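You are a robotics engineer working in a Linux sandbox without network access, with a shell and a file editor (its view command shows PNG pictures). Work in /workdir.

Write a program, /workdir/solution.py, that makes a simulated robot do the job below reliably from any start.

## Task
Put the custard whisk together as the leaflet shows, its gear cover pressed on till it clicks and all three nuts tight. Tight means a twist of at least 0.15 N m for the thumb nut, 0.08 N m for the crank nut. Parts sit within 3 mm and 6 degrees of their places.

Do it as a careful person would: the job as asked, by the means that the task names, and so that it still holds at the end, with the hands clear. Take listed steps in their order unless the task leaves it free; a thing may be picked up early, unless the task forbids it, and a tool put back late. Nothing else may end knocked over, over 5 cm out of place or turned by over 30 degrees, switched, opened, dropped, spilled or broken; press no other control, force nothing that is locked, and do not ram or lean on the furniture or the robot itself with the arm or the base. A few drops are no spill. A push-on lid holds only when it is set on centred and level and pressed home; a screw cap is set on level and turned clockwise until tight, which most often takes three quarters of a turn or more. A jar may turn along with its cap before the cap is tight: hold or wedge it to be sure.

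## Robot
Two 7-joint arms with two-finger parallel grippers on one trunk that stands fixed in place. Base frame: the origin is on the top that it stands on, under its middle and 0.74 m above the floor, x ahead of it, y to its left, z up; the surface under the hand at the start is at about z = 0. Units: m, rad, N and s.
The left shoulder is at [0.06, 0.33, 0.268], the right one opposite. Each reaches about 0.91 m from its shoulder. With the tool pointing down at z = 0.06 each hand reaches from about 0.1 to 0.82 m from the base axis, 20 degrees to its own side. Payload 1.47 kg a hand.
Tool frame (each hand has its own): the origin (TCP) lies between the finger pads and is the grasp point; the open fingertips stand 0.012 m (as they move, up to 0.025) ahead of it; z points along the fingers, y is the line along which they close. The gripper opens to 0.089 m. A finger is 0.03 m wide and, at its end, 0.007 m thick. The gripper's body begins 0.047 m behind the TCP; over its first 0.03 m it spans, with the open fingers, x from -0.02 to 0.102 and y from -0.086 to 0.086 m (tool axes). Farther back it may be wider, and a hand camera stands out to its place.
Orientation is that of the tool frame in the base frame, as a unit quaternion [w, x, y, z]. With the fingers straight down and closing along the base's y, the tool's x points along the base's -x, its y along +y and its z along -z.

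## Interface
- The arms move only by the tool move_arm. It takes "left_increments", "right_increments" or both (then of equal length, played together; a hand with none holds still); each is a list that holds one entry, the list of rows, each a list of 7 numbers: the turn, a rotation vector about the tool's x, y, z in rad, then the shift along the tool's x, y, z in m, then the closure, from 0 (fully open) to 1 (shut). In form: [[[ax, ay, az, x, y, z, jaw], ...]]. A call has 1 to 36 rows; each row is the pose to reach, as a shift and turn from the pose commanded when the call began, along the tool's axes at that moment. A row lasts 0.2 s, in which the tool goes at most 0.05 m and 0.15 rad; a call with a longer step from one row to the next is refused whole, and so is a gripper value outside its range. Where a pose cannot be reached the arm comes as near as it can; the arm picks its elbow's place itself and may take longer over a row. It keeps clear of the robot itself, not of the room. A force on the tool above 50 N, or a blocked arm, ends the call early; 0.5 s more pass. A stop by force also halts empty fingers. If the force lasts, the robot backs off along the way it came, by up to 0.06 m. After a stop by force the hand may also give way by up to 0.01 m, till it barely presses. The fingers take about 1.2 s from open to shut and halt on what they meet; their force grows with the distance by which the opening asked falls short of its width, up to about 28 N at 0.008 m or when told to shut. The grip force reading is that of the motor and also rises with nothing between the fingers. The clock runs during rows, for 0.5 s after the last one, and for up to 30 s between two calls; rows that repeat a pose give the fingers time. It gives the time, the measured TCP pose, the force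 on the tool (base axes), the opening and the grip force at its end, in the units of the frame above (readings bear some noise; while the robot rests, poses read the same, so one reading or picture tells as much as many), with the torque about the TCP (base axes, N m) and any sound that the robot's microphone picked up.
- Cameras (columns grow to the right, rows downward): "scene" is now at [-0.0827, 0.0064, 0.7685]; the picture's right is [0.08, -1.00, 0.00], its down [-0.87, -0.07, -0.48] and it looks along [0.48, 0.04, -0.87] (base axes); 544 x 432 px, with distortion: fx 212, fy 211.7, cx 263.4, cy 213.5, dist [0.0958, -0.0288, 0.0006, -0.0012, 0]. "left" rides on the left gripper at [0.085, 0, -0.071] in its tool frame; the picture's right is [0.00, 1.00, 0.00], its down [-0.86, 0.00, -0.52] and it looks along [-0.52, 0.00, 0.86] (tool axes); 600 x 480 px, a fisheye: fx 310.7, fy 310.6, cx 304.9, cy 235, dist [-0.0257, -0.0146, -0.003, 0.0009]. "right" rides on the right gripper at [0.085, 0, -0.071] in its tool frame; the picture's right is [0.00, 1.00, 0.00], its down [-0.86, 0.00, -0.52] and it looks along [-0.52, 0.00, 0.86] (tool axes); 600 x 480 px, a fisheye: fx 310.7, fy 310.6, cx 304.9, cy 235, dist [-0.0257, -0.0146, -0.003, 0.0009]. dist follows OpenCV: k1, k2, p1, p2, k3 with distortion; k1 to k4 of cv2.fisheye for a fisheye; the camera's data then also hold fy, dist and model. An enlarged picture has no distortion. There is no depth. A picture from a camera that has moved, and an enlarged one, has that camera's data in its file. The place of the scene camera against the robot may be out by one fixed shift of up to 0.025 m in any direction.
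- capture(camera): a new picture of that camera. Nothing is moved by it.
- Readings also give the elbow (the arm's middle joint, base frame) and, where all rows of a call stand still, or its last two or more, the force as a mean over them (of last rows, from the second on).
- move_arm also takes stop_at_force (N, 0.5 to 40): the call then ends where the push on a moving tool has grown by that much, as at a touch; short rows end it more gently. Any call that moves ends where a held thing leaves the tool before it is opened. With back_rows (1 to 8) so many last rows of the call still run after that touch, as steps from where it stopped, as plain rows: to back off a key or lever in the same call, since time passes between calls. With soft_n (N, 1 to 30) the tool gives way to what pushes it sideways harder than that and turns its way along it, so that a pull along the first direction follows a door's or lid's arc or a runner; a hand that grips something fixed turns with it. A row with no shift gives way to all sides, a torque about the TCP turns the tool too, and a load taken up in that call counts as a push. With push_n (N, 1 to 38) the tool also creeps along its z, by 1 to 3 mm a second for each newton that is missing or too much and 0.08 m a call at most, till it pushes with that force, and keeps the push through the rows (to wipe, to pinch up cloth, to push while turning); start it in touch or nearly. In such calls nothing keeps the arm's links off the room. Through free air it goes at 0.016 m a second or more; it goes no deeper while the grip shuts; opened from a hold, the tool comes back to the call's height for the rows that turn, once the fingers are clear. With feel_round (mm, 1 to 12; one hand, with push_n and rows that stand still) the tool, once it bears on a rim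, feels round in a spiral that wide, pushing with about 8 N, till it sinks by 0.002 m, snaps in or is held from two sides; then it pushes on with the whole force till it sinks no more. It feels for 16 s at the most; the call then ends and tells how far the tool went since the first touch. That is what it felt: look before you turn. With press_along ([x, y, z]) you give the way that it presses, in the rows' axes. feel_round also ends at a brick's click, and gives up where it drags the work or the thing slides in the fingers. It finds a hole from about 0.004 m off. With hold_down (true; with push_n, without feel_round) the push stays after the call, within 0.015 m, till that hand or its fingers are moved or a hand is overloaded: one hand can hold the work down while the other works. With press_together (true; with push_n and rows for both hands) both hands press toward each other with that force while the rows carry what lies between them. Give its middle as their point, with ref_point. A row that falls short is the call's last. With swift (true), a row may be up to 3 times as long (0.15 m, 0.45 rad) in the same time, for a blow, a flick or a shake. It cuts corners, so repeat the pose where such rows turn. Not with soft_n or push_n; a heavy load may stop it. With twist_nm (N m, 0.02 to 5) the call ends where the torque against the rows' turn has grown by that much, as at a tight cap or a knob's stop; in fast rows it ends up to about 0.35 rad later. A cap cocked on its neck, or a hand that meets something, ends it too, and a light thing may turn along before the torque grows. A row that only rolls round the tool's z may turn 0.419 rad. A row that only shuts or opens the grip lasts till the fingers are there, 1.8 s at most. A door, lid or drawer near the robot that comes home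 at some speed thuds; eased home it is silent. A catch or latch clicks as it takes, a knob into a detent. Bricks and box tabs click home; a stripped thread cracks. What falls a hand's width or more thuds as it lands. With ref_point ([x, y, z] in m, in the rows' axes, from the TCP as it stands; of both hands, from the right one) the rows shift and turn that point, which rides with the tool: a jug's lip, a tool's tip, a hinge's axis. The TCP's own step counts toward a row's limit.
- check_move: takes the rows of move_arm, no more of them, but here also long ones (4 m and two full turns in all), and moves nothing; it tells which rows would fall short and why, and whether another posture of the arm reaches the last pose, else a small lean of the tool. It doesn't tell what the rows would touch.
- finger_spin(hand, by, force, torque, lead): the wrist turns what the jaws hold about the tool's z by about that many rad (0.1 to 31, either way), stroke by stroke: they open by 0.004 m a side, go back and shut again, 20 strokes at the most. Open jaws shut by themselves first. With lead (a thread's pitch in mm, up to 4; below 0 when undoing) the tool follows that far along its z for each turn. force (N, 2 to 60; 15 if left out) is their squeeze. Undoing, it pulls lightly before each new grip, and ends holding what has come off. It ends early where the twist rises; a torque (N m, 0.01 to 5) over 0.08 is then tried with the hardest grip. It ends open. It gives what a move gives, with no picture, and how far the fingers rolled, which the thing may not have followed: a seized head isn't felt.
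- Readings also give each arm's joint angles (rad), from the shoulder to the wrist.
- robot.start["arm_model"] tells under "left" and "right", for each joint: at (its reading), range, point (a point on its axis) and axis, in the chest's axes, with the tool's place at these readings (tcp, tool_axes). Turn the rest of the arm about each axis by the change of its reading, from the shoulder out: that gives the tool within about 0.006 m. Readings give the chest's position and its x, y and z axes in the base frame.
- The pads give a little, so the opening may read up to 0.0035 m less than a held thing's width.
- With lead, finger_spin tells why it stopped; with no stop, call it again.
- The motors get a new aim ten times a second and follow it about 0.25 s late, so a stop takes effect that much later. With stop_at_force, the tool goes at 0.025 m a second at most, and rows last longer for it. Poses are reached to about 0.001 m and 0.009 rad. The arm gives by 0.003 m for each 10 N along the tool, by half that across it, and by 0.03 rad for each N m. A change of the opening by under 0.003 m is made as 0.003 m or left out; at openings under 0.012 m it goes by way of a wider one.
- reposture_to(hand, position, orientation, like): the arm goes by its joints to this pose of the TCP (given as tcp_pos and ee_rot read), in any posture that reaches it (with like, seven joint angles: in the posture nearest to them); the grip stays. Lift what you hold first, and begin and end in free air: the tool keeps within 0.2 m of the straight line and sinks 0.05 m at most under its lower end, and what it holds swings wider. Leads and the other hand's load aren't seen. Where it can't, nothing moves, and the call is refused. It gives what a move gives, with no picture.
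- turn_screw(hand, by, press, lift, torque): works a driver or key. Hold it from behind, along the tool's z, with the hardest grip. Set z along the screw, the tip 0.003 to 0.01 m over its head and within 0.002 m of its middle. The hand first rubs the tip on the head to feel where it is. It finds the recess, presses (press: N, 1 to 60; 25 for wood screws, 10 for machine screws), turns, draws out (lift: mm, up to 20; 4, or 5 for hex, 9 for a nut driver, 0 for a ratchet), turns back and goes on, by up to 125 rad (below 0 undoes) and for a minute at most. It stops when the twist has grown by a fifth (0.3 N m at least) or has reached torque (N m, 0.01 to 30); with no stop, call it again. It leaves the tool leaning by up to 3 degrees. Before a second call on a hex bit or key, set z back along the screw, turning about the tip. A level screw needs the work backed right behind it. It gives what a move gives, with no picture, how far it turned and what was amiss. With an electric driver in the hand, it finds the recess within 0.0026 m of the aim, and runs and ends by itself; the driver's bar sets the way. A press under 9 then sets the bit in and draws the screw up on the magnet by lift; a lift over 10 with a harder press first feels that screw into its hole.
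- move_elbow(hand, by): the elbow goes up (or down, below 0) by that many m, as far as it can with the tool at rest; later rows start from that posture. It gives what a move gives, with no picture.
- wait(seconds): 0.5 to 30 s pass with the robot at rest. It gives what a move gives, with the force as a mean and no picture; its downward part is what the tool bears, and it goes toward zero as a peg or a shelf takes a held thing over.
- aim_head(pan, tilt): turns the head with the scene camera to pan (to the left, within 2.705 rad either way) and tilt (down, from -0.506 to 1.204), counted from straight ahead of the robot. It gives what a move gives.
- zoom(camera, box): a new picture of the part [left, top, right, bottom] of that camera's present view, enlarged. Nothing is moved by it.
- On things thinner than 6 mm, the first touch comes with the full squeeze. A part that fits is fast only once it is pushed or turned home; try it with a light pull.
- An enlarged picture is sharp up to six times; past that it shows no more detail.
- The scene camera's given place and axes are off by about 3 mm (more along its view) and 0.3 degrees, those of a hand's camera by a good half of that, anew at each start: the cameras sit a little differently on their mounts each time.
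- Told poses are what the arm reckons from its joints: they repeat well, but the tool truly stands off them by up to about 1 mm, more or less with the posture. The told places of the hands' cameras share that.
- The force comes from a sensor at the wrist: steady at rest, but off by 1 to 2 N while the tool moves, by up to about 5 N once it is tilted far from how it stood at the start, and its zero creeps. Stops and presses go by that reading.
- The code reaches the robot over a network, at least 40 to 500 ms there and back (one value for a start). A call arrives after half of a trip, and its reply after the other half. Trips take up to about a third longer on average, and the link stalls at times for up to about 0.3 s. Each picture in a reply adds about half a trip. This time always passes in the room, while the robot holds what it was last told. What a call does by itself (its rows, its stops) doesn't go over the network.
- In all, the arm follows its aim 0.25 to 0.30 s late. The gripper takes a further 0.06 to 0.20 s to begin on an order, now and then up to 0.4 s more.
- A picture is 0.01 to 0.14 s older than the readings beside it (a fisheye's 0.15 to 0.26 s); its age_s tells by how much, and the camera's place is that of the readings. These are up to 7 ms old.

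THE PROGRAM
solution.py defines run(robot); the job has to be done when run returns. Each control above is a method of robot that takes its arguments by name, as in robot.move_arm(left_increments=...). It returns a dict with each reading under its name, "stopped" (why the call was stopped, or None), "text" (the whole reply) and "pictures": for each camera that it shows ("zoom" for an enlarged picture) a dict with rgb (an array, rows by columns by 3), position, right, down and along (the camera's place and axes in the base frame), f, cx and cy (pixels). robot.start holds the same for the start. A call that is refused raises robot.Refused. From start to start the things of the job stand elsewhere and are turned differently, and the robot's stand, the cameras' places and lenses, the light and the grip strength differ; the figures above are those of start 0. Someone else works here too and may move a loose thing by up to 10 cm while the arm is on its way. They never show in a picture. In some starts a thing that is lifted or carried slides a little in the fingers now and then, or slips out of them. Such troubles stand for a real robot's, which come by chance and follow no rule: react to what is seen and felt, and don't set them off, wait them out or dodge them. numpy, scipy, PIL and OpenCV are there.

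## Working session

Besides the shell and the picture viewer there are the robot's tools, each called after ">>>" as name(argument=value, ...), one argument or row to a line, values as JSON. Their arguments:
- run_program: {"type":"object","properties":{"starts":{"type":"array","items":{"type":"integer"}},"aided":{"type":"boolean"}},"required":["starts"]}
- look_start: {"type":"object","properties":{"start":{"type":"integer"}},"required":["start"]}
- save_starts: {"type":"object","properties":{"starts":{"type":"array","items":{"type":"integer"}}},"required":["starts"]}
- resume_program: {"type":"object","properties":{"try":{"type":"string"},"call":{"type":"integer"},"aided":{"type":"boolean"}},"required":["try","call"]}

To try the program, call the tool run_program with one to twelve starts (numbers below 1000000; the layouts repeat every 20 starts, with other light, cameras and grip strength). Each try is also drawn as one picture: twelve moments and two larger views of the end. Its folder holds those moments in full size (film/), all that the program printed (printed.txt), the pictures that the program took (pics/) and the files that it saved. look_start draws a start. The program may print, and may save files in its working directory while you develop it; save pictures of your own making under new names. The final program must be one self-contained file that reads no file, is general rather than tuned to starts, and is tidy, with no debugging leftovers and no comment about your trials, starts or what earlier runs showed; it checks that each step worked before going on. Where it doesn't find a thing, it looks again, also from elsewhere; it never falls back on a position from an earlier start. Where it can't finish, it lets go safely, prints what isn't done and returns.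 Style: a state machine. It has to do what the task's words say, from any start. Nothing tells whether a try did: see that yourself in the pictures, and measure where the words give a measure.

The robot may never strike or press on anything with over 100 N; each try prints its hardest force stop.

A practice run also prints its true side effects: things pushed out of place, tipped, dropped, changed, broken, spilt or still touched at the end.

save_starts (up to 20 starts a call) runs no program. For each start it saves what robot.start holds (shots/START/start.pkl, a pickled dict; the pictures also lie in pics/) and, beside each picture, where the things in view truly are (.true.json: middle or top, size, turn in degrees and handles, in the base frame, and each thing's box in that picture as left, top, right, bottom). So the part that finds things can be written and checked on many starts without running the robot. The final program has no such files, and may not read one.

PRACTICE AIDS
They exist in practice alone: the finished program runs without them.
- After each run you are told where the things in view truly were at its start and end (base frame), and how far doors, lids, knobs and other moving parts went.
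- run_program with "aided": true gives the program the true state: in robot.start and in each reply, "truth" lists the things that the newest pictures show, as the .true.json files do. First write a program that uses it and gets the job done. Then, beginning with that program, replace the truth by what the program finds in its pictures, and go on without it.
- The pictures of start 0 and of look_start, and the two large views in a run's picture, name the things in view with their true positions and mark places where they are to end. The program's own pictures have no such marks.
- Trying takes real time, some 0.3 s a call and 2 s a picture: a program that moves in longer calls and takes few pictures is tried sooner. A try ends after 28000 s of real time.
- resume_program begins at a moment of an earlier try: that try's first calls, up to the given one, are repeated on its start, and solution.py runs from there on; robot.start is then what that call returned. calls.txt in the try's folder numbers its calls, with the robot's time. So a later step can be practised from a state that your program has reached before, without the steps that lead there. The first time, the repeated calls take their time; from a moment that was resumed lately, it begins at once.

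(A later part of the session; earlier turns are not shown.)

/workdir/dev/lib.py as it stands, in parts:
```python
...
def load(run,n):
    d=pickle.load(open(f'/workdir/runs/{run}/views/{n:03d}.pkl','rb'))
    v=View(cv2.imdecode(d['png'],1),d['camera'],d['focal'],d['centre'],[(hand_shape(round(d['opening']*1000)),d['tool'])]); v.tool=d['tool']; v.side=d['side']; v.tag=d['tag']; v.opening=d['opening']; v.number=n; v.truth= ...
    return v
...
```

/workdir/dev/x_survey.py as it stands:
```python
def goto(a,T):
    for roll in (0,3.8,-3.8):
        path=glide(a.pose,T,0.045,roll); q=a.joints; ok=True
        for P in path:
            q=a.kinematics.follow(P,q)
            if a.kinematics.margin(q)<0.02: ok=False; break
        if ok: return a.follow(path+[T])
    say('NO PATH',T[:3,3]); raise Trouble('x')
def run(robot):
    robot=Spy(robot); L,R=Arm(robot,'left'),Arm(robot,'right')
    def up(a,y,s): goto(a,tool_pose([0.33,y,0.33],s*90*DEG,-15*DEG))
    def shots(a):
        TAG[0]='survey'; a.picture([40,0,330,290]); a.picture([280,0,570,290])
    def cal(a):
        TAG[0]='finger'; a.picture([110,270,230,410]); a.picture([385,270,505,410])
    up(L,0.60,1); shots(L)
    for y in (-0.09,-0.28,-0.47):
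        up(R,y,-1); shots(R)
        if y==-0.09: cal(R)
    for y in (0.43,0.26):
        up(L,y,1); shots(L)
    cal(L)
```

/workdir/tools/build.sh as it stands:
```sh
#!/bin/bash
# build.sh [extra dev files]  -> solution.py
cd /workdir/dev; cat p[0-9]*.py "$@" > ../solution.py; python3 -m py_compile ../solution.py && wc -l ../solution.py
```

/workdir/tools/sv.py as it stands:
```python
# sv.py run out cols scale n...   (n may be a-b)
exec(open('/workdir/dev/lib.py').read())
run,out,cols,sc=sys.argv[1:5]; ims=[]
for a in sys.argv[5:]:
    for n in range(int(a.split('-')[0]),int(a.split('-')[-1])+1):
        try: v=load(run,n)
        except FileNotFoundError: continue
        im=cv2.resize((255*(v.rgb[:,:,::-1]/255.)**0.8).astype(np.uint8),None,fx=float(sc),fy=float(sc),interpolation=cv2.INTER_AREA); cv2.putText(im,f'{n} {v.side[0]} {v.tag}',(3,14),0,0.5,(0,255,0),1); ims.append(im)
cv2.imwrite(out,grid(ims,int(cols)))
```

View /workdir/v/a.png

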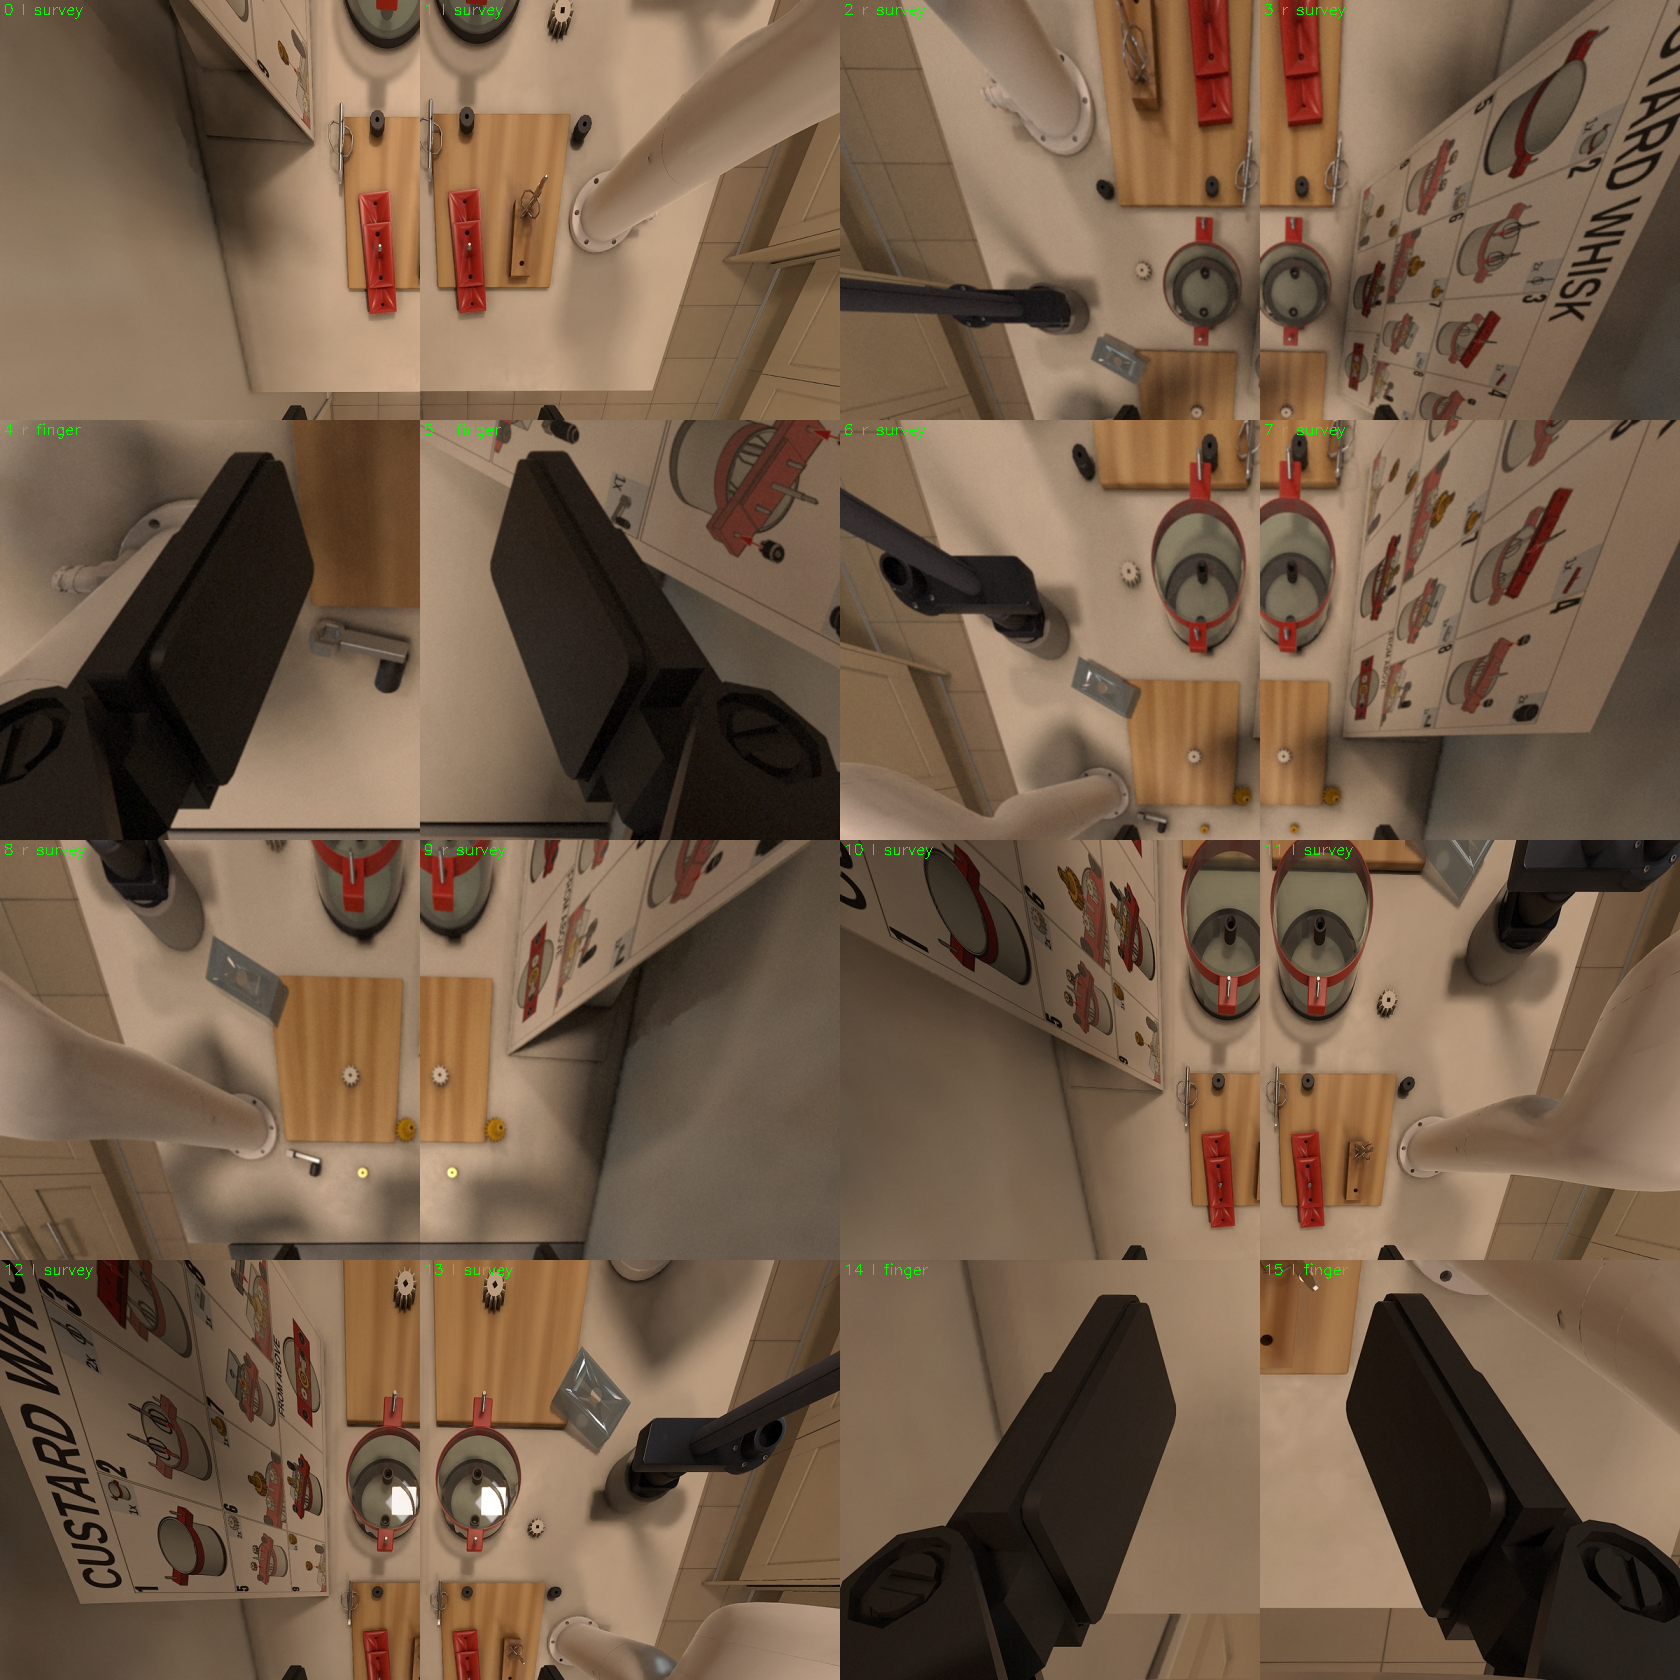

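```bash
cd /workdir && sed -i 's/\[0.33,y,0.33\]/[0.33,y,0.30]/; s/\[40,0,330,290\]/[75,30,320,275]/; s/\[280,0,570,290\]/[290,30,535,275]/; s/(-0.09,-0.28,-0.47)/(-0.12,-0.30,-0.48)/; s/(0.43,0.26)/(0.43,0.25)/' dev/x_survey.py && tools/build.sh shim.py x_survey.py
```

```text
619 ../solution.py
```

>>> run_program(
  starts=[0,1,4,5,6,9,12,13,17,19],
)

```text
start 0: the program ran to its end; ended at 21 s after 20 calls; force stops 0; side effects: none; picture: runs/007_start0/film.png
truly, at the start (base frame, m): whisk jar middle [0.262, 0.065, 0.053], turned -32.0 degrees; whisk bridge middle [0.472, 0.322, 0.039], turned -4.0 degrees; beater middle [0.323, 0.432, 0.025], turned -105.0 degrees; small gear middle [0.245, -0.097, 0.012], turned 98.0 degrees; beater middle [0.268, 0.34, 0.061], turned 90.0 degrees; small gear middle [0.271, -0.207, 0.016], turned 109.0 degrees; large gear middle [0.286, -0.401, 0.023], turned -80.0 degrees; crank middle [0.138, -0.163, 0.027], turned -131.0 degrees; thumb nut middle [0.199, 0.488, 0.009], turned -151.0 degrees; thumb nut middle [0.39, 0.425, 0.019], turned 30.0 degrees; gear cover middle [0.4, -0.224, 0.023], turned 12.0 degrees; crank nut middle [0.48, -0.315, 0.008], turned 86.0 degrees; beater board middle [0.318, 0.325, 0.014], turned -90.0 degrees; whisk leaflet middle [0.563, 0.05, 0.133], turned -90.0 degrees; gear board middle [0.298, -0.234, 0.005], turned -76.0 degrees
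truly, at the end (base frame, m): whisk jar middle [0.262, 0.065, 0.053], turned -32.0 degrees; whisk bridge middle [0.472, 0.322, 0.039], turned -4.0 degrees; beater middle [0.323, 0.432, 0.025], turned -105.0 degrees; small gear middle [0.245, -0.097, 0.012], turned 98.0 degrees; beater middle [0.268, 0.34, 0.061], turned 90.0 degrees; small gear middle [0.271, -0.207, 0.016], turned 109.0 degrees; large gear middle [0.286, -0.401, 0.023], turned -80.0 degrees; crank middle [0.138, -0.163, 0.027], turned -131.0 degrees; thumb nut middle [0.199, 0.488, 0.009], turned -151.0 degrees; thumb nut middle [0.39, 0.425, 0.019], turned 30.0 degrees; gear cover middle [0.4, -0.224, 0.023], turned 12.0 degrees; crank nut middle [0.48, -0.315, 0.008], turned 86.0 degrees; beater board middle [0.318, 0.325, 0.014], turned -90.0 degrees; whisk leaflet middle [0.563, 0.05, 0.133], turned -90.0 degrees; gear board middle [0.298, -0.234, 0.005], turned -76.0 degrees

start 1: the program ran to its end; ended at 17 s after 20 calls; force stops 0; side effects: none; picture: runs/007_start1/film.png
truly, at the start (base frame, m): whisk jar middle [0.239, 0.089, 0.053], turned 12.0 degrees; whisk bridge middle [0.397, 0.476, 0.04], turned -9.0 degrees; beater middle [0.188, 0.239, 0.051], turned 164.0 degrees; small gear middle [0.08, -0.068, 0.006], turned 165.0 degrees; beater middle [0.231, 0.382, 0.061], turned 126.0 degrees; small gear middle [0.218, -0.124, 0.016], turned 96.0 degrees; large gear middle [0.341, -0.304, 0.028], turned -160.0 degrees; crank middle [0.303, -0.37, 0.02], turned -11.0 degrees; thumb nut middle [0.155, 0.473, 0.019], turned 96.0 degrees; thumb nut middle [0.205, 0.564, 0.009], turned 91.0 degrees; gear cover middle [0.328, -0.137, 0.023], turned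 143.0 degrees; crank nut middle [0.409, -0.248, 0.008], turned 63.0 degrees; whisk leaflet middle [0.531, 0.097, 0.133], turned -89.0 degrees; gear board middle [0.268, -0.175, 0.005], turned -90.0 degrees; beater board middle [0.265, 0.396, 0.014], turned -89.0 degrees
truly, at the end (base frame, m): whisk jar middle [0.239, 0.089, 0.053], turned 12.0 degrees; whisk bridge middle [0.397, 0.476, 0.04], turned -9.0 degrees; beater middle [0.188, 0.239, 0.051], turned 164.0 degrees; small gear middle [0.08, -0.068, 0.006], turned 165.0 degrees; beater middle [0.231, 0.382, 0.061], turned 126.0 degrees; small gear middle [0.218, -0.124, 0.016], turned 96.0 degrees; large gear middle [0.341, -0.304, 0.028], turned -160.0 degrees; crank middle [0.303, -0.37, 0.02], turned -11.0 degrees; thumb nut middle [0.155, 0.473, 0.019], turned 96.0 degrees; thumb nut middle [0.205, 0.564, 0.009], turned 91.0 degrees; gear cover middle [0.328, -0.137, 0.023], turned 143.0 degrees; crank nut middle [0.409, -0.248, 0.008], turned 63.0 degrees; whisk leaflet middle [0.531, 0.097, 0.133], turned -89.0 degrees; beater board middle [0.265, 0.396, 0.014], turned -89.0 degrees; gear board middle [0.268, -0.175, 0.005], turned -90.0 degrees

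start 4: the program ran to its end; ended at 16 s after 20 calls; force stops 0; side effects: none; picture: runs/007_start4/film.png
truly, at the start (base frame, m): whisk jar middle [0.409, 0.104, 0.053], turned -103.0 degrees; whisk bridge middle [0.219, 0.496, 0.039], turned 74.0 degrees; beater middle [0.222, 0.171, 0.051], turned 108.0 degrees; small gear middle [0.537, -0.177, 0.006], turned -103.0 degrees; beater middle [0.347, 0.375, 0.025], turned 28.0 degrees; small gear middle [0.343, -0.185, 0.016], turned -95.0 degrees; large gear middle [0.386, -0.077, 0.028], turned 153.0 degrees; crank middle [0.41, -0.348, 0.02], turned 102.0 degrees; thumb nut middle [0.508, 0.35, 0.009], turned -103.0 degrees; thumb nut middle [0.451, 0.311, 0.019], turned -99.0 degrees; gear cover middle [0.194, -0.103, 0.013], turned 97.0 degrees; crank nut middle [0.199, 0.005, 0.008], turned -154.0 degrees; whisk leaflet middle [0.624, 0.128, 0.133], turned -90.0 degrees; gear board middle [0.368, -0.175, 0.005], turned -90.0 degrees; beater board middle [0.347, 0.386, 0.014], turned -94.0 degrees
truly, at the end (base frame, m): whisk jar middle [0.409, 0.104, 0.053], turned -103.0 degrees; whisk bridge middle [0.219, 0.496, 0.039], turned 74.0 degrees; beater middle [0.222, 0.171, 0.051], turned 108.0 degrees; small gear middle [0.537, -0.177, 0.006], turned -103.0 degrees; beater middle [0.347, 0.375, 0.025], turned 28.0 degrees; small gear middle [0.343, -0.185, 0.016], turned -95.0 degrees; large gear middle [0.386, -0.077, 0.028], turned 153.0 degrees; crank middle [0.41, -0.348, 0.02], turned 102.0 degrees; thumb nut middle [0.508, 0.35, 0.009], turned -103.0 degrees; thumb nut middle [0.451, 0.311, 0.019], turned -99.0 degrees; gear cover middle [0.194, -0.103, 0.013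], turned 97.0 degrees; crank nut middle [0.199, 0.005, 0.008], turned -154.0 degrees; beater board middle [0.347, 0.386, 0.014], turned -94.0 degrees; whisk leaflet middle [0.624, 0.128, 0.133], turned -90.0 degrees; gear board middle [0.368, -0.175, 0.005], turned -90.0 degrees

start 5: the program crashed; ended at 0 s after 0 calls; force stops 0; side effects: none; picture: runs/007_start5/film.png
truly, at the start (base frame, m): whisk jar middle [0.371, 0.206, 0.053], turned -90.0 degrees; whisk bridge middle [0.468, 0.507, 0.04], turned -20.0 degrees; beater middle [0.237, 0.374, 0.025], turned 36.0 degrees; small gear middle [0.492, -0.192, 0.015], turned -36.0 degrees; beater middle [0.307, 0.413, 0.025], turned 60.0 degrees; small gear middle [0.318, -0.133, 0.016], turned 17.0 degrees; large gear middle [0.219, 0.11, 0.018], turned -163.0 degrees; crank middle [0.225, 0.003, 0.026], turned -168.0 degrees; thumb nut middle [0.222, 0.586, 0.019], turned -42.0 degrees; thumb nut middle [0.486, 0.261, 0.009], turned 25.0 degrees; gear cover middle [0.431, -0.057, 0.023], turned -102.0 degrees; crank nut middle [0.397, -0.171, 0.018], turned 72.0 degrees; beater board middle [0.334, 0.468, 0.014], turned -86.0 degrees; clamp nut middle [0.487, -0.05, 0.68], turned 90.0 degrees; clamp nut middle [0.487, 0.015, 0.68], turned 90.0 degrees; hand wheel middle [0.5, -0.185, 0.676], turned 90.0 degrees
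truly, at the end (base frame, m): whisk jar middle [0.371, 0.206, 0.053], turned -90.0 degrees; whisk bridge middle [0.468, 0.507, 0.04], turned -20.0 degrees; beater middle [0.237, 0.374, 0.025], turned 36.0 degrees; small gear middle [0.492, -0.192, 0.015], turned -36.0 degrees; beater middle [0.307, 0.413, 0.025], turned 60.0 degrees; small gear middle [0.318, -0.133, 0.016], turned 17.0 degrees; large gear middle [0.219, 0.11, 0.018], turned -163.0 degrees; crank middle [0.225, 0.003, 0.026], turned -168.0 degrees; thumb nut middle [0.222, 0.586, 0.019], turned -42.0 degrees; thumb nut middle [0.486, 0.261, 0.009], turned 25.0 degrees; gear cover middle [0.431, -0.057, 0.023], turned -102.0 degrees; crank nut middle [0.397, -0.171, 0.018], turned 72.0 degrees; beater board middle [0.334, 0.468, 0.014], turned -86.0 degrees; clamp nut middle [0.487, -0.05, 0.68], turned 90.0 degrees; clamp nut middle [0.487, 0.015, 0.68], turned 90.0 degrees; hand wheel middle [0.5, -0.185, 0.676], turned 90.0 degrees
Traceback (most recent call last):
  File "solution.py", line 613, in run
    up(L,0.60,1); shots(L)
    ~~^^^^^^^^^^
  File "solution.py", line 608, in up
    def up(a,y,s): goto(a,tool_pose([0.33,y,0.30],s*90*DEG,-15*DEG))
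                   ~~~~^^^^^^^^^^^^^^^^^^^^^^^^^^^^^^^^^^^^^^^^^^^^^
  File "solution.py", line 605, in goto
    say('NO PATH',T[:3,3]); raise Trouble('x')
                            ^^^^^^^^^^^^^^^^^^
<run_path>.Trouble: x

start 6: the program ran to its end; ended at 17 s after 20 calls; force stops 0; side effects: none; picture: runs/007_start6/film.png
truly, at the start (base frame, m): whisk jar middle [0.332, -0.007, 0.053], turned 97.0 degrees; whisk bridge middle [0.426, 0.42, 0.041], turned 7.0 degrees; beater middle [0.212, 0.38, 0.019], turned -19.0 degrees; small gear middle [0.427, -0.372, 0.016], turned -21.0 degrees; beater middle [0.367, 0.294, 0.025], turned 105.0 degrees; small gear middle [0.31, -0.246, 0.016], turned 45.0 degrees; large gear middle [0.431, -0.44, 0.018], turned 156.0 degrees; crank middle [0.388, -0.179, 0.03], turned 87.0 degrees; thumb nut middle [0.301, 0.196, 0.019], turned -22.0 degrees; thumb nut middle [0.237, 0.445, 0.009], turned -37.0 degrees; gear cover middle [0.189, -0.226, 0.018], turned -103.0 degrees; crank nut middle [0.309, -0.355, 0.018], turned 169.0 degrees; gear board middle [0.351, -0.276, 0.005], turned -89.0 degrees; whisk leaflet middle [0.626, 0.059, 0.133], turned -91.0 degrees; beater board middle [0.352, 0.295, 0.014], turned -82.0 degrees
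truly, at the end (base frame, m): whisk jar middle [0.332, -0.007, 0.053], turned 97.0 degrees; whisk bridge middle [0.426, 0.42, 0.041], turned 7.0 degrees; beater middle [0.212, 0.38, 0.019], turned -19.0 degrees; small gear middle [0.427, -0.372, 0.016], turned -21.0 degrees; beater middle [0.367, 0.294, 0.025], turned 105.0 degrees; small gear middle [0.31, -0.246, 0.016], turned 45.0 degrees; large gear middle [0.431, -0.44, 0.018], turned 156.0 degrees; crank middle [0.388, -0.179, 0.03], turned 87.0 degrees; thumb nut middle [0.301, 0.196, 0.019], turned -22.0 degrees; thumb nut middle [0.237, 0.445, 0.009], turned -37.0 degrees; gear cover middle [0.189, -0.226, 0.018], turned -103.0 degrees; crank nut middle [0.309, -0.355, 0.018], turned 169.0 degrees; beater board middle [0.352, 0.295, 0.014], turned -82.0 degrees; gear board middle [0.351, -0.276, 0.005], turned -89.0 degrees; whisk leaflet middle [0.626, 0.059, 0.133], turned -91.0 degrees

start 9: the program ran to its end; ended at 18 s after 20 calls; force stops 0; side effects: none; picture: runs/007_start9/film.png
truly, at the start (base frame, m): whisk jar middle [0.385, 0.047, 0.053], turned -89.0 degrees; whisk bridge middle [0.407, 0.435, 0.041], turned 75.0 degrees; beater middle [0.455, 0.248, 0.025], turned 80.0 degrees; small gear middle [0.19, -0.04, 0.006], turned -136.0 degrees; beater middle [0.313, 0.371, 0.061], turned 90.0 degrees; small gear middle [0.326, -0.216, 0.016], turned 108.0 degrees; large gear middle [0.413, -0.4, 0.026], turned 126.0 degrees; crank middle [0.505, -0.385, 0.026], turned 1.0 degrees; thumb nut middle [0.268, 0.104, 0.009], turned 173.0 degrees; thumb nut middle [0.404, 0.205, 0.011], turned -49.0 degrees; gear cover middle [0.437, -0.215, 0.023], turned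 173.0 degrees; crank nut middle [0.5, -0.3, 0.011], turned -93.0 degrees; whisk leaflet middle [0.612, 0.074, 0.133], turned -88.0 degrees; gear board middle [0.366, -0.255, 0.005], turned -92.0 degrees; beater board middle [0.363, 0.356, 0.014], turned -90.0 degrees
truly, at the end (base frame, m): whisk jar middle [0.385, 0.047, 0.053], turned -89.0 degrees; whisk bridge middle [0.407, 0.435, 0.041], turned 75.0 degrees; beater middle [0.455, 0.248, 0.025], turned 80.0 degrees; small gear middle [0.19, -0.04, 0.006], turned -136.0 degrees; beater middle [0.313, 0.371, 0.061], turned 90.0 degrees; small gear middle [0.326, -0.216, 0.016], turned 108.0 degrees; large gear middle [0.413, -0.4, 0.026], turned 126.0 degrees; crank middle [0.505, -0.385, 0.026], turned 1.0 degrees; thumb nut middle [0.268, 0.104, 0.009], turned 173.0 degrees; thumb nut middle [0.404, 0.205, 0.011], turned -49.0 degrees; gear cover middle [0.437, -0.215, 0.023], turned 173.0 degrees; crank nut middle [0.5, -0.3, 0.011], turned -93.0 degrees; beater board middle [0.363, 0.356, 0.014], turned -90.0 degrees; gear board middle [0.366, -0.255, 0.005], turned -92.0 degrees; whisk leaflet middle [0.612, 0.074, 0.133], turned -88.0 degrees

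start 12: the program ran to its end; ended at 27 s after 21 calls; force stops 0; side effects: none; picture: runs/007_start12/film.png
truly, at the start (base frame, m): whisk jar middle [0.378, 0.194, 0.053], turned -99.0 degrees; whisk bridge middle [0.435, 0.458, 0.041], turned -108.0 degrees; beater middle [0.257, 0.502, 0.025], turned -134.0 degrees; small gear middle [0.502, -0.245, 0.006], turned -38.0 degrees; beater middle [0.318, 0.497, 0.061], turned 95.0 degrees; small gear middle [0.327, -0.021, 0.016], turned 103.0 degrees; large gear middle [0.215, 0.123, 0.018], turned 101.0 degrees; crank middle [0.272, -0.245, 0.02], turned 39.0 degrees; thumb nut middle [0.234, 0.46, 0.012], turned 85.0 degrees; thumb nut middle [0.248, 0.238, 0.009], turned 24.0 degrees; gear cover middle [0.249, -0.011, 0.023], turned 91.0 degrees; crank nut middle [0.336, -0.202, 0.018], turned -91.0 degrees; beater board middle [0.369, 0.487, 0.014], turned -85.0 degrees; gear board middle [0.368, -0.075, 0.005], turned -90.0 degrees; whisk leaflet middle [0.625, 0.185, 0.133], turned -93.0 degrees
truly, at the end (base frame, m): whisk jar middle [0.378, 0.194, 0.053], turned -99.0 degrees; whisk bridge middle [0.435, 0.458, 0.041], turned -108.0 degrees; beater middle [0.257, 0.502, 0.025], turned -134.0 degrees; small gear middle [0.502, -0.245, 0.006], turned -38.0 degrees; beater middle [0.318, 0.497, 0.061], turned 95.0 degrees; small gear middle [0.327, -0.021, 0.016], turned 103.0 degrees; large gear middle [0.215, 0.123, 0.018], turned 101.0 degrees; crank middle [0.272, -0.245, 0.02], turned 39.0 degrees; thumb nut middle [0.234, 0.46, 0.012], turned 85.0 degrees; thumb nut middle [0.248, 0.238, 0.009], turned 24.0 degrees; gear cover middle [0.249, -0.011, 0.023],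 turned 91.0 degrees; crank nut middle [0.336, -0.202, 0.018], turned -91.0 degrees; whisk leaflet middle [0.625, 0.185, 0.133], turned -93.0 degrees; beater board middle [0.369, 0.487, 0.014], turned -85.0 degrees; gear board middle [0.368, -0.075, 0.005], turned -90.0 degrees

start 13: the program ran to its end; ended at 17 s after 20 calls; force stops 0; side effects: none; picture: runs/007_start13/film.png
truly, at the start (base frame, m): whisk jar middle [0.309, 0.035, 0.053], turned -93.0 degrees; whisk bridge middle [0.322, 0.405, 0.041], turned -85.0 degrees; beater middle [0.389, 0.237, 0.019], turned -180.0 degrees; small gear middle [0.181, 0.08, 0.006], turned -134.0 degrees; beater middle [0.218, 0.34, 0.061], turned 90.0 degrees; small gear middle [0.286, -0.241, 0.016], turned -97.0 degrees; large gear middle [0.401, -0.336, 0.023], turned 7.0 degrees; crank middle [0.171, -0.403, 0.012], turned -17.0 degrees; thumb nut middle [0.326, 0.21, 0.019], turned -3.0 degrees; thumb nut middle [0.127, 0.211, 0.009], turned 144.0 degrees; gear cover middle [0.114, -0.108, 0.019], turned 150.0 degrees; crank nut middle [0.305, -0.423, 0.008], turned -26.0 degrees; whisk leaflet middle [0.524, 0.005, 0.133], turned -93.0 degrees; gear board middle [0.261, -0.223, 0.005], turned -91.0 degrees; beater board middle [0.268, 0.325, 0.014], turned -90.0 degrees
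truly, at the end (base frame, m): whisk jar middle [0.309, 0.035, 0.053], turned -93.0 degrees; whisk bridge middle [0.322, 0.405, 0.041], turned -85.0 degrees; beater middle [0.389, 0.237, 0.019], turned -180.0 degrees; small gear middle [0.181, 0.08, 0.006], turned -134.0 degrees; beater middle [0.218, 0.34, 0.061], turned 90.0 degrees; small gear middle [0.286, -0.241, 0.016], turned -97.0 degrees; large gear middle [0.401, -0.336, 0.023], turned 7.0 degrees; crank middle [0.171, -0.403, 0.012], turned -17.0 degrees; thumb nut middle [0.326, 0.21, 0.019], turned -3.0 degrees; thumb nut middle [0.127, 0.211, 0.009], turned 144.0 degrees; gear cover middle [0.114, -0.108, 0.019], turned 150.0 degrees; crank nut middle [0.305, -0.423, 0.008], turned -26.0 degrees; beater board middle [0.268, 0.325, 0.014], turned -90.0 degrees; whisk leaflet middle [0.524, 0.005, 0.133], turned -93.0 degrees; gear board middle [0.261, -0.223, 0.005], turned -91.0 degrees

start 17: the program ran to its end; ended at 19 s after 20 calls; force stops 0; side effects: none; picture: runs/007_start17/film.png
truly, at the start (base frame, m): whisk jar middle [0.31, 0.052, 0.053], turned 172.0 degrees; whisk bridge middle [0.451, 0.37, 0.04], turned -179.0 degrees; beater middle [0.485, 0.305, 0.051], turned 5.0 degrees; small gear middle [0.274, -0.145, 0.016], turned -106.0 degrees; beater middle [0.302, 0.277, 0.025], turned 39.0 degrees; small gear middle [0.285, -0.203, 0.016], turned -67.0 degrees; large gear middle [0.28, -0.398, 0.018], turned -15.0 degrees; crank middle [0.144, -0.179, 0.012], turned 82.0 degrees; thumb nut middle [0.163, -0.036, 0.009], turned -14.0 degrees; thumb nut middle [0.272, 0.484, 0.009], turned 157.0 degrees; gear cover middle [0.435, -0.258, 0.022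], turned -32.0 degrees; crank nut middle [0.29, -0.097, 0.018], turned 136.0 degrees; whisk leaflet middle [0.567, 0.059, 0.133], turned -89.0 degrees; gear board middle [0.309, -0.218, 0.005], turned -93.0 degrees; beater board middle [0.308, 0.316, 0.014], turned -92.0 degrees
truly, at the end (base frame, m): whisk jar middle [0.31, 0.052, 0.053], turned 172.0 degrees; whisk bridge middle [0.451, 0.37, 0.04], turned -179.0 degrees; beater middle [0.485, 0.305, 0.051], turned 5.0 degrees; small gear middle [0.274, -0.145, 0.016], turned -106.0 degrees; beater middle [0.302, 0.277, 0.025], turned 39.0 degrees; small gear middle [0.285, -0.203, 0.016], turned -67.0 degrees; large gear middle [0.28, -0.398, 0.018], turned -15.0 degrees; crank middle [0.144, -0.179, 0.012], turned 82.0 degrees; thumb nut middle [0.163, -0.036, 0.009], turned -14.0 degrees; thumb nut middle [0.272, 0.484, 0.009], turned 157.0 degrees; gear cover middle [0.435, -0.258, 0.022], turned -32.0 degrees; crank nut middle [0.29, -0.097, 0.018], turned 136.0 degrees; beater board middle [0.308, 0.316, 0.014], turned -92.0 degrees; whisk leaflet middle [0.567, 0.059, 0.133], turned -89.0 degrees; gear board middle [0.309, -0.218, 0.005], turned -93.0 degrees

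start 19: the program ran to its end; ended at 19 s after 20 calls; force stops 0; side effects: none; picture: runs/007_start19/film.png
truly, at the start (base frame, m): whisk jar middle [0.397, 0.01, 0.053], turned -100.0 degrees; whisk bridge middle [0.419, 0.393, 0.041], turned -177.0 degrees; beater middle [0.216, 0.357, 0.022], turned 2.0 degrees; small gear middle [0.27, -0.162, 0.016], turned -77.0 degrees; beater middle [0.331, 0.26, 0.025], turned -99.0 degrees; small gear middle [0.318, -0.293, 0.016], turned -143.0 degrees; large gear middle [0.355, -0.372, 0.028], turned 159.0 degrees; crank middle [0.466, -0.343, 0.03], turned 32.0 degrees; thumb nut middle [0.281, 0.185, 0.019], turned 95.0 degrees; thumb nut middle [0.263, 0.433, 0.012], turned -168.0 degrees; gear cover middle [0.424, -0.212, 0.023], turned -89.0 degrees; crank nut middle [0.407, -0.463, 0.008], turned 11.0 degrees; whisk leaflet middle [0.623, 0.021, 0.133], turned -92.0 degrees; beater board middle [0.356, 0.29, 0.014], turned -81.0 degrees; gear board middle [0.36, -0.273, 0.005], turned -89.0 degrees
truly, at the end (base frame, m): whisk jar middle [0.397, 0.01, 0.053], turned -100.0 degrees; whisk bridge middle [0.419, 0.393, 0.041], turned -177.0 degrees; beater middle [0.216, 0.357, 0.022], turned 2.0 degrees; small gear middle [0.27, -0.162, 0.016], turned -77.0 degrees; beater middle [0.331, 0.26, 0.025], turned -99.0 degrees; small gear middle [0.318, -0.293, 0.016], turned -143.0 degrees; large gear middle [0.355, -0.372, 0.028], turned 159.0 degrees; crank middle [0.466, -0.343, 0.03], turned 32.0 degrees; thumb nut middle [0.281, 0.185, 0.019], turned 95.0 degrees; thumb nut middle [0.263, 0.433, 0.012], turned -168.0 degrees; gear cover middle [0.424, -0.212, 0.023],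 turned -89.0 degrees; crank nut middle [0.407, -0.463, 0.008], turned 11.0 degrees; beater board middle [0.356, 0.29, 0.014], turned -81.0 degrees; gear board middle [0.36, -0.273, 0.005], turned -89.0 degrees; whisk leaflet middle [0.623, 0.021, 0.133], turned -92.0 degrees
```

```bash
cd /workdir; ls -la --time-style=full-iso runs/007_start*/views/{000,015}.pkl | awk '{print $7,$9}' | tr '\n' ' '; python3 -c "
import pickle
for s in (5,12):
    st=pickle.load(open(f'shots/{s}/start.pkl','rb')); print(st['left_joint angles'])
"; head -3 runs/007_start12/log.txt; python3 tools/sv.py 007_start19 v/a.png 4 0.75 0-3 6-13
```

```text
18:46:46.942616988 runs/007_start0/views/000.pkl 18:46:44.834551664 runs/007_start1/views/000.pkl 18:46:50.969967835 runs/007_start12/views/000.pkl 18:47:52.596015189 runs/007_start13/views/000.pkl 18:47:20.885968866 runs/007_start17/views/000.pkl 18:47:49.978734735 runs/007_start19/views/000.pkl 18:47:21.098665846 runs/007_start4/views/000.pkl 18:47:20.965894364 runs/007_start6/views/000.pkl 18:46:47.120027447 runs/007_start9/views/000.pkl [1.042, -0.761, -0.784, 2.22, -0.508, 1.52, -2.697]
[-0.674, -0.192, 0.4, 2.114, 0.08, 1.206, 2.834]
[   5] #1 L 20  dt4.5 [395.7 522.2 284.5] F [ 0.2 -0.1 -0.2] M [0.   0.01 0.01] op88.8 q7 -0.01 
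[   9] #2 L 18  dt4.2 [329.3 600.3 300.9] F [ 0.2 -0.1 -0.1] M [0. 0. 0.] op88.8 q7 -2.41 
[  12] #3 zoom 0 left [75, 30, 320, 275] dt3.0ls: cannot access 'runs/007_start*/views/015.pkl': No such file or directory
```

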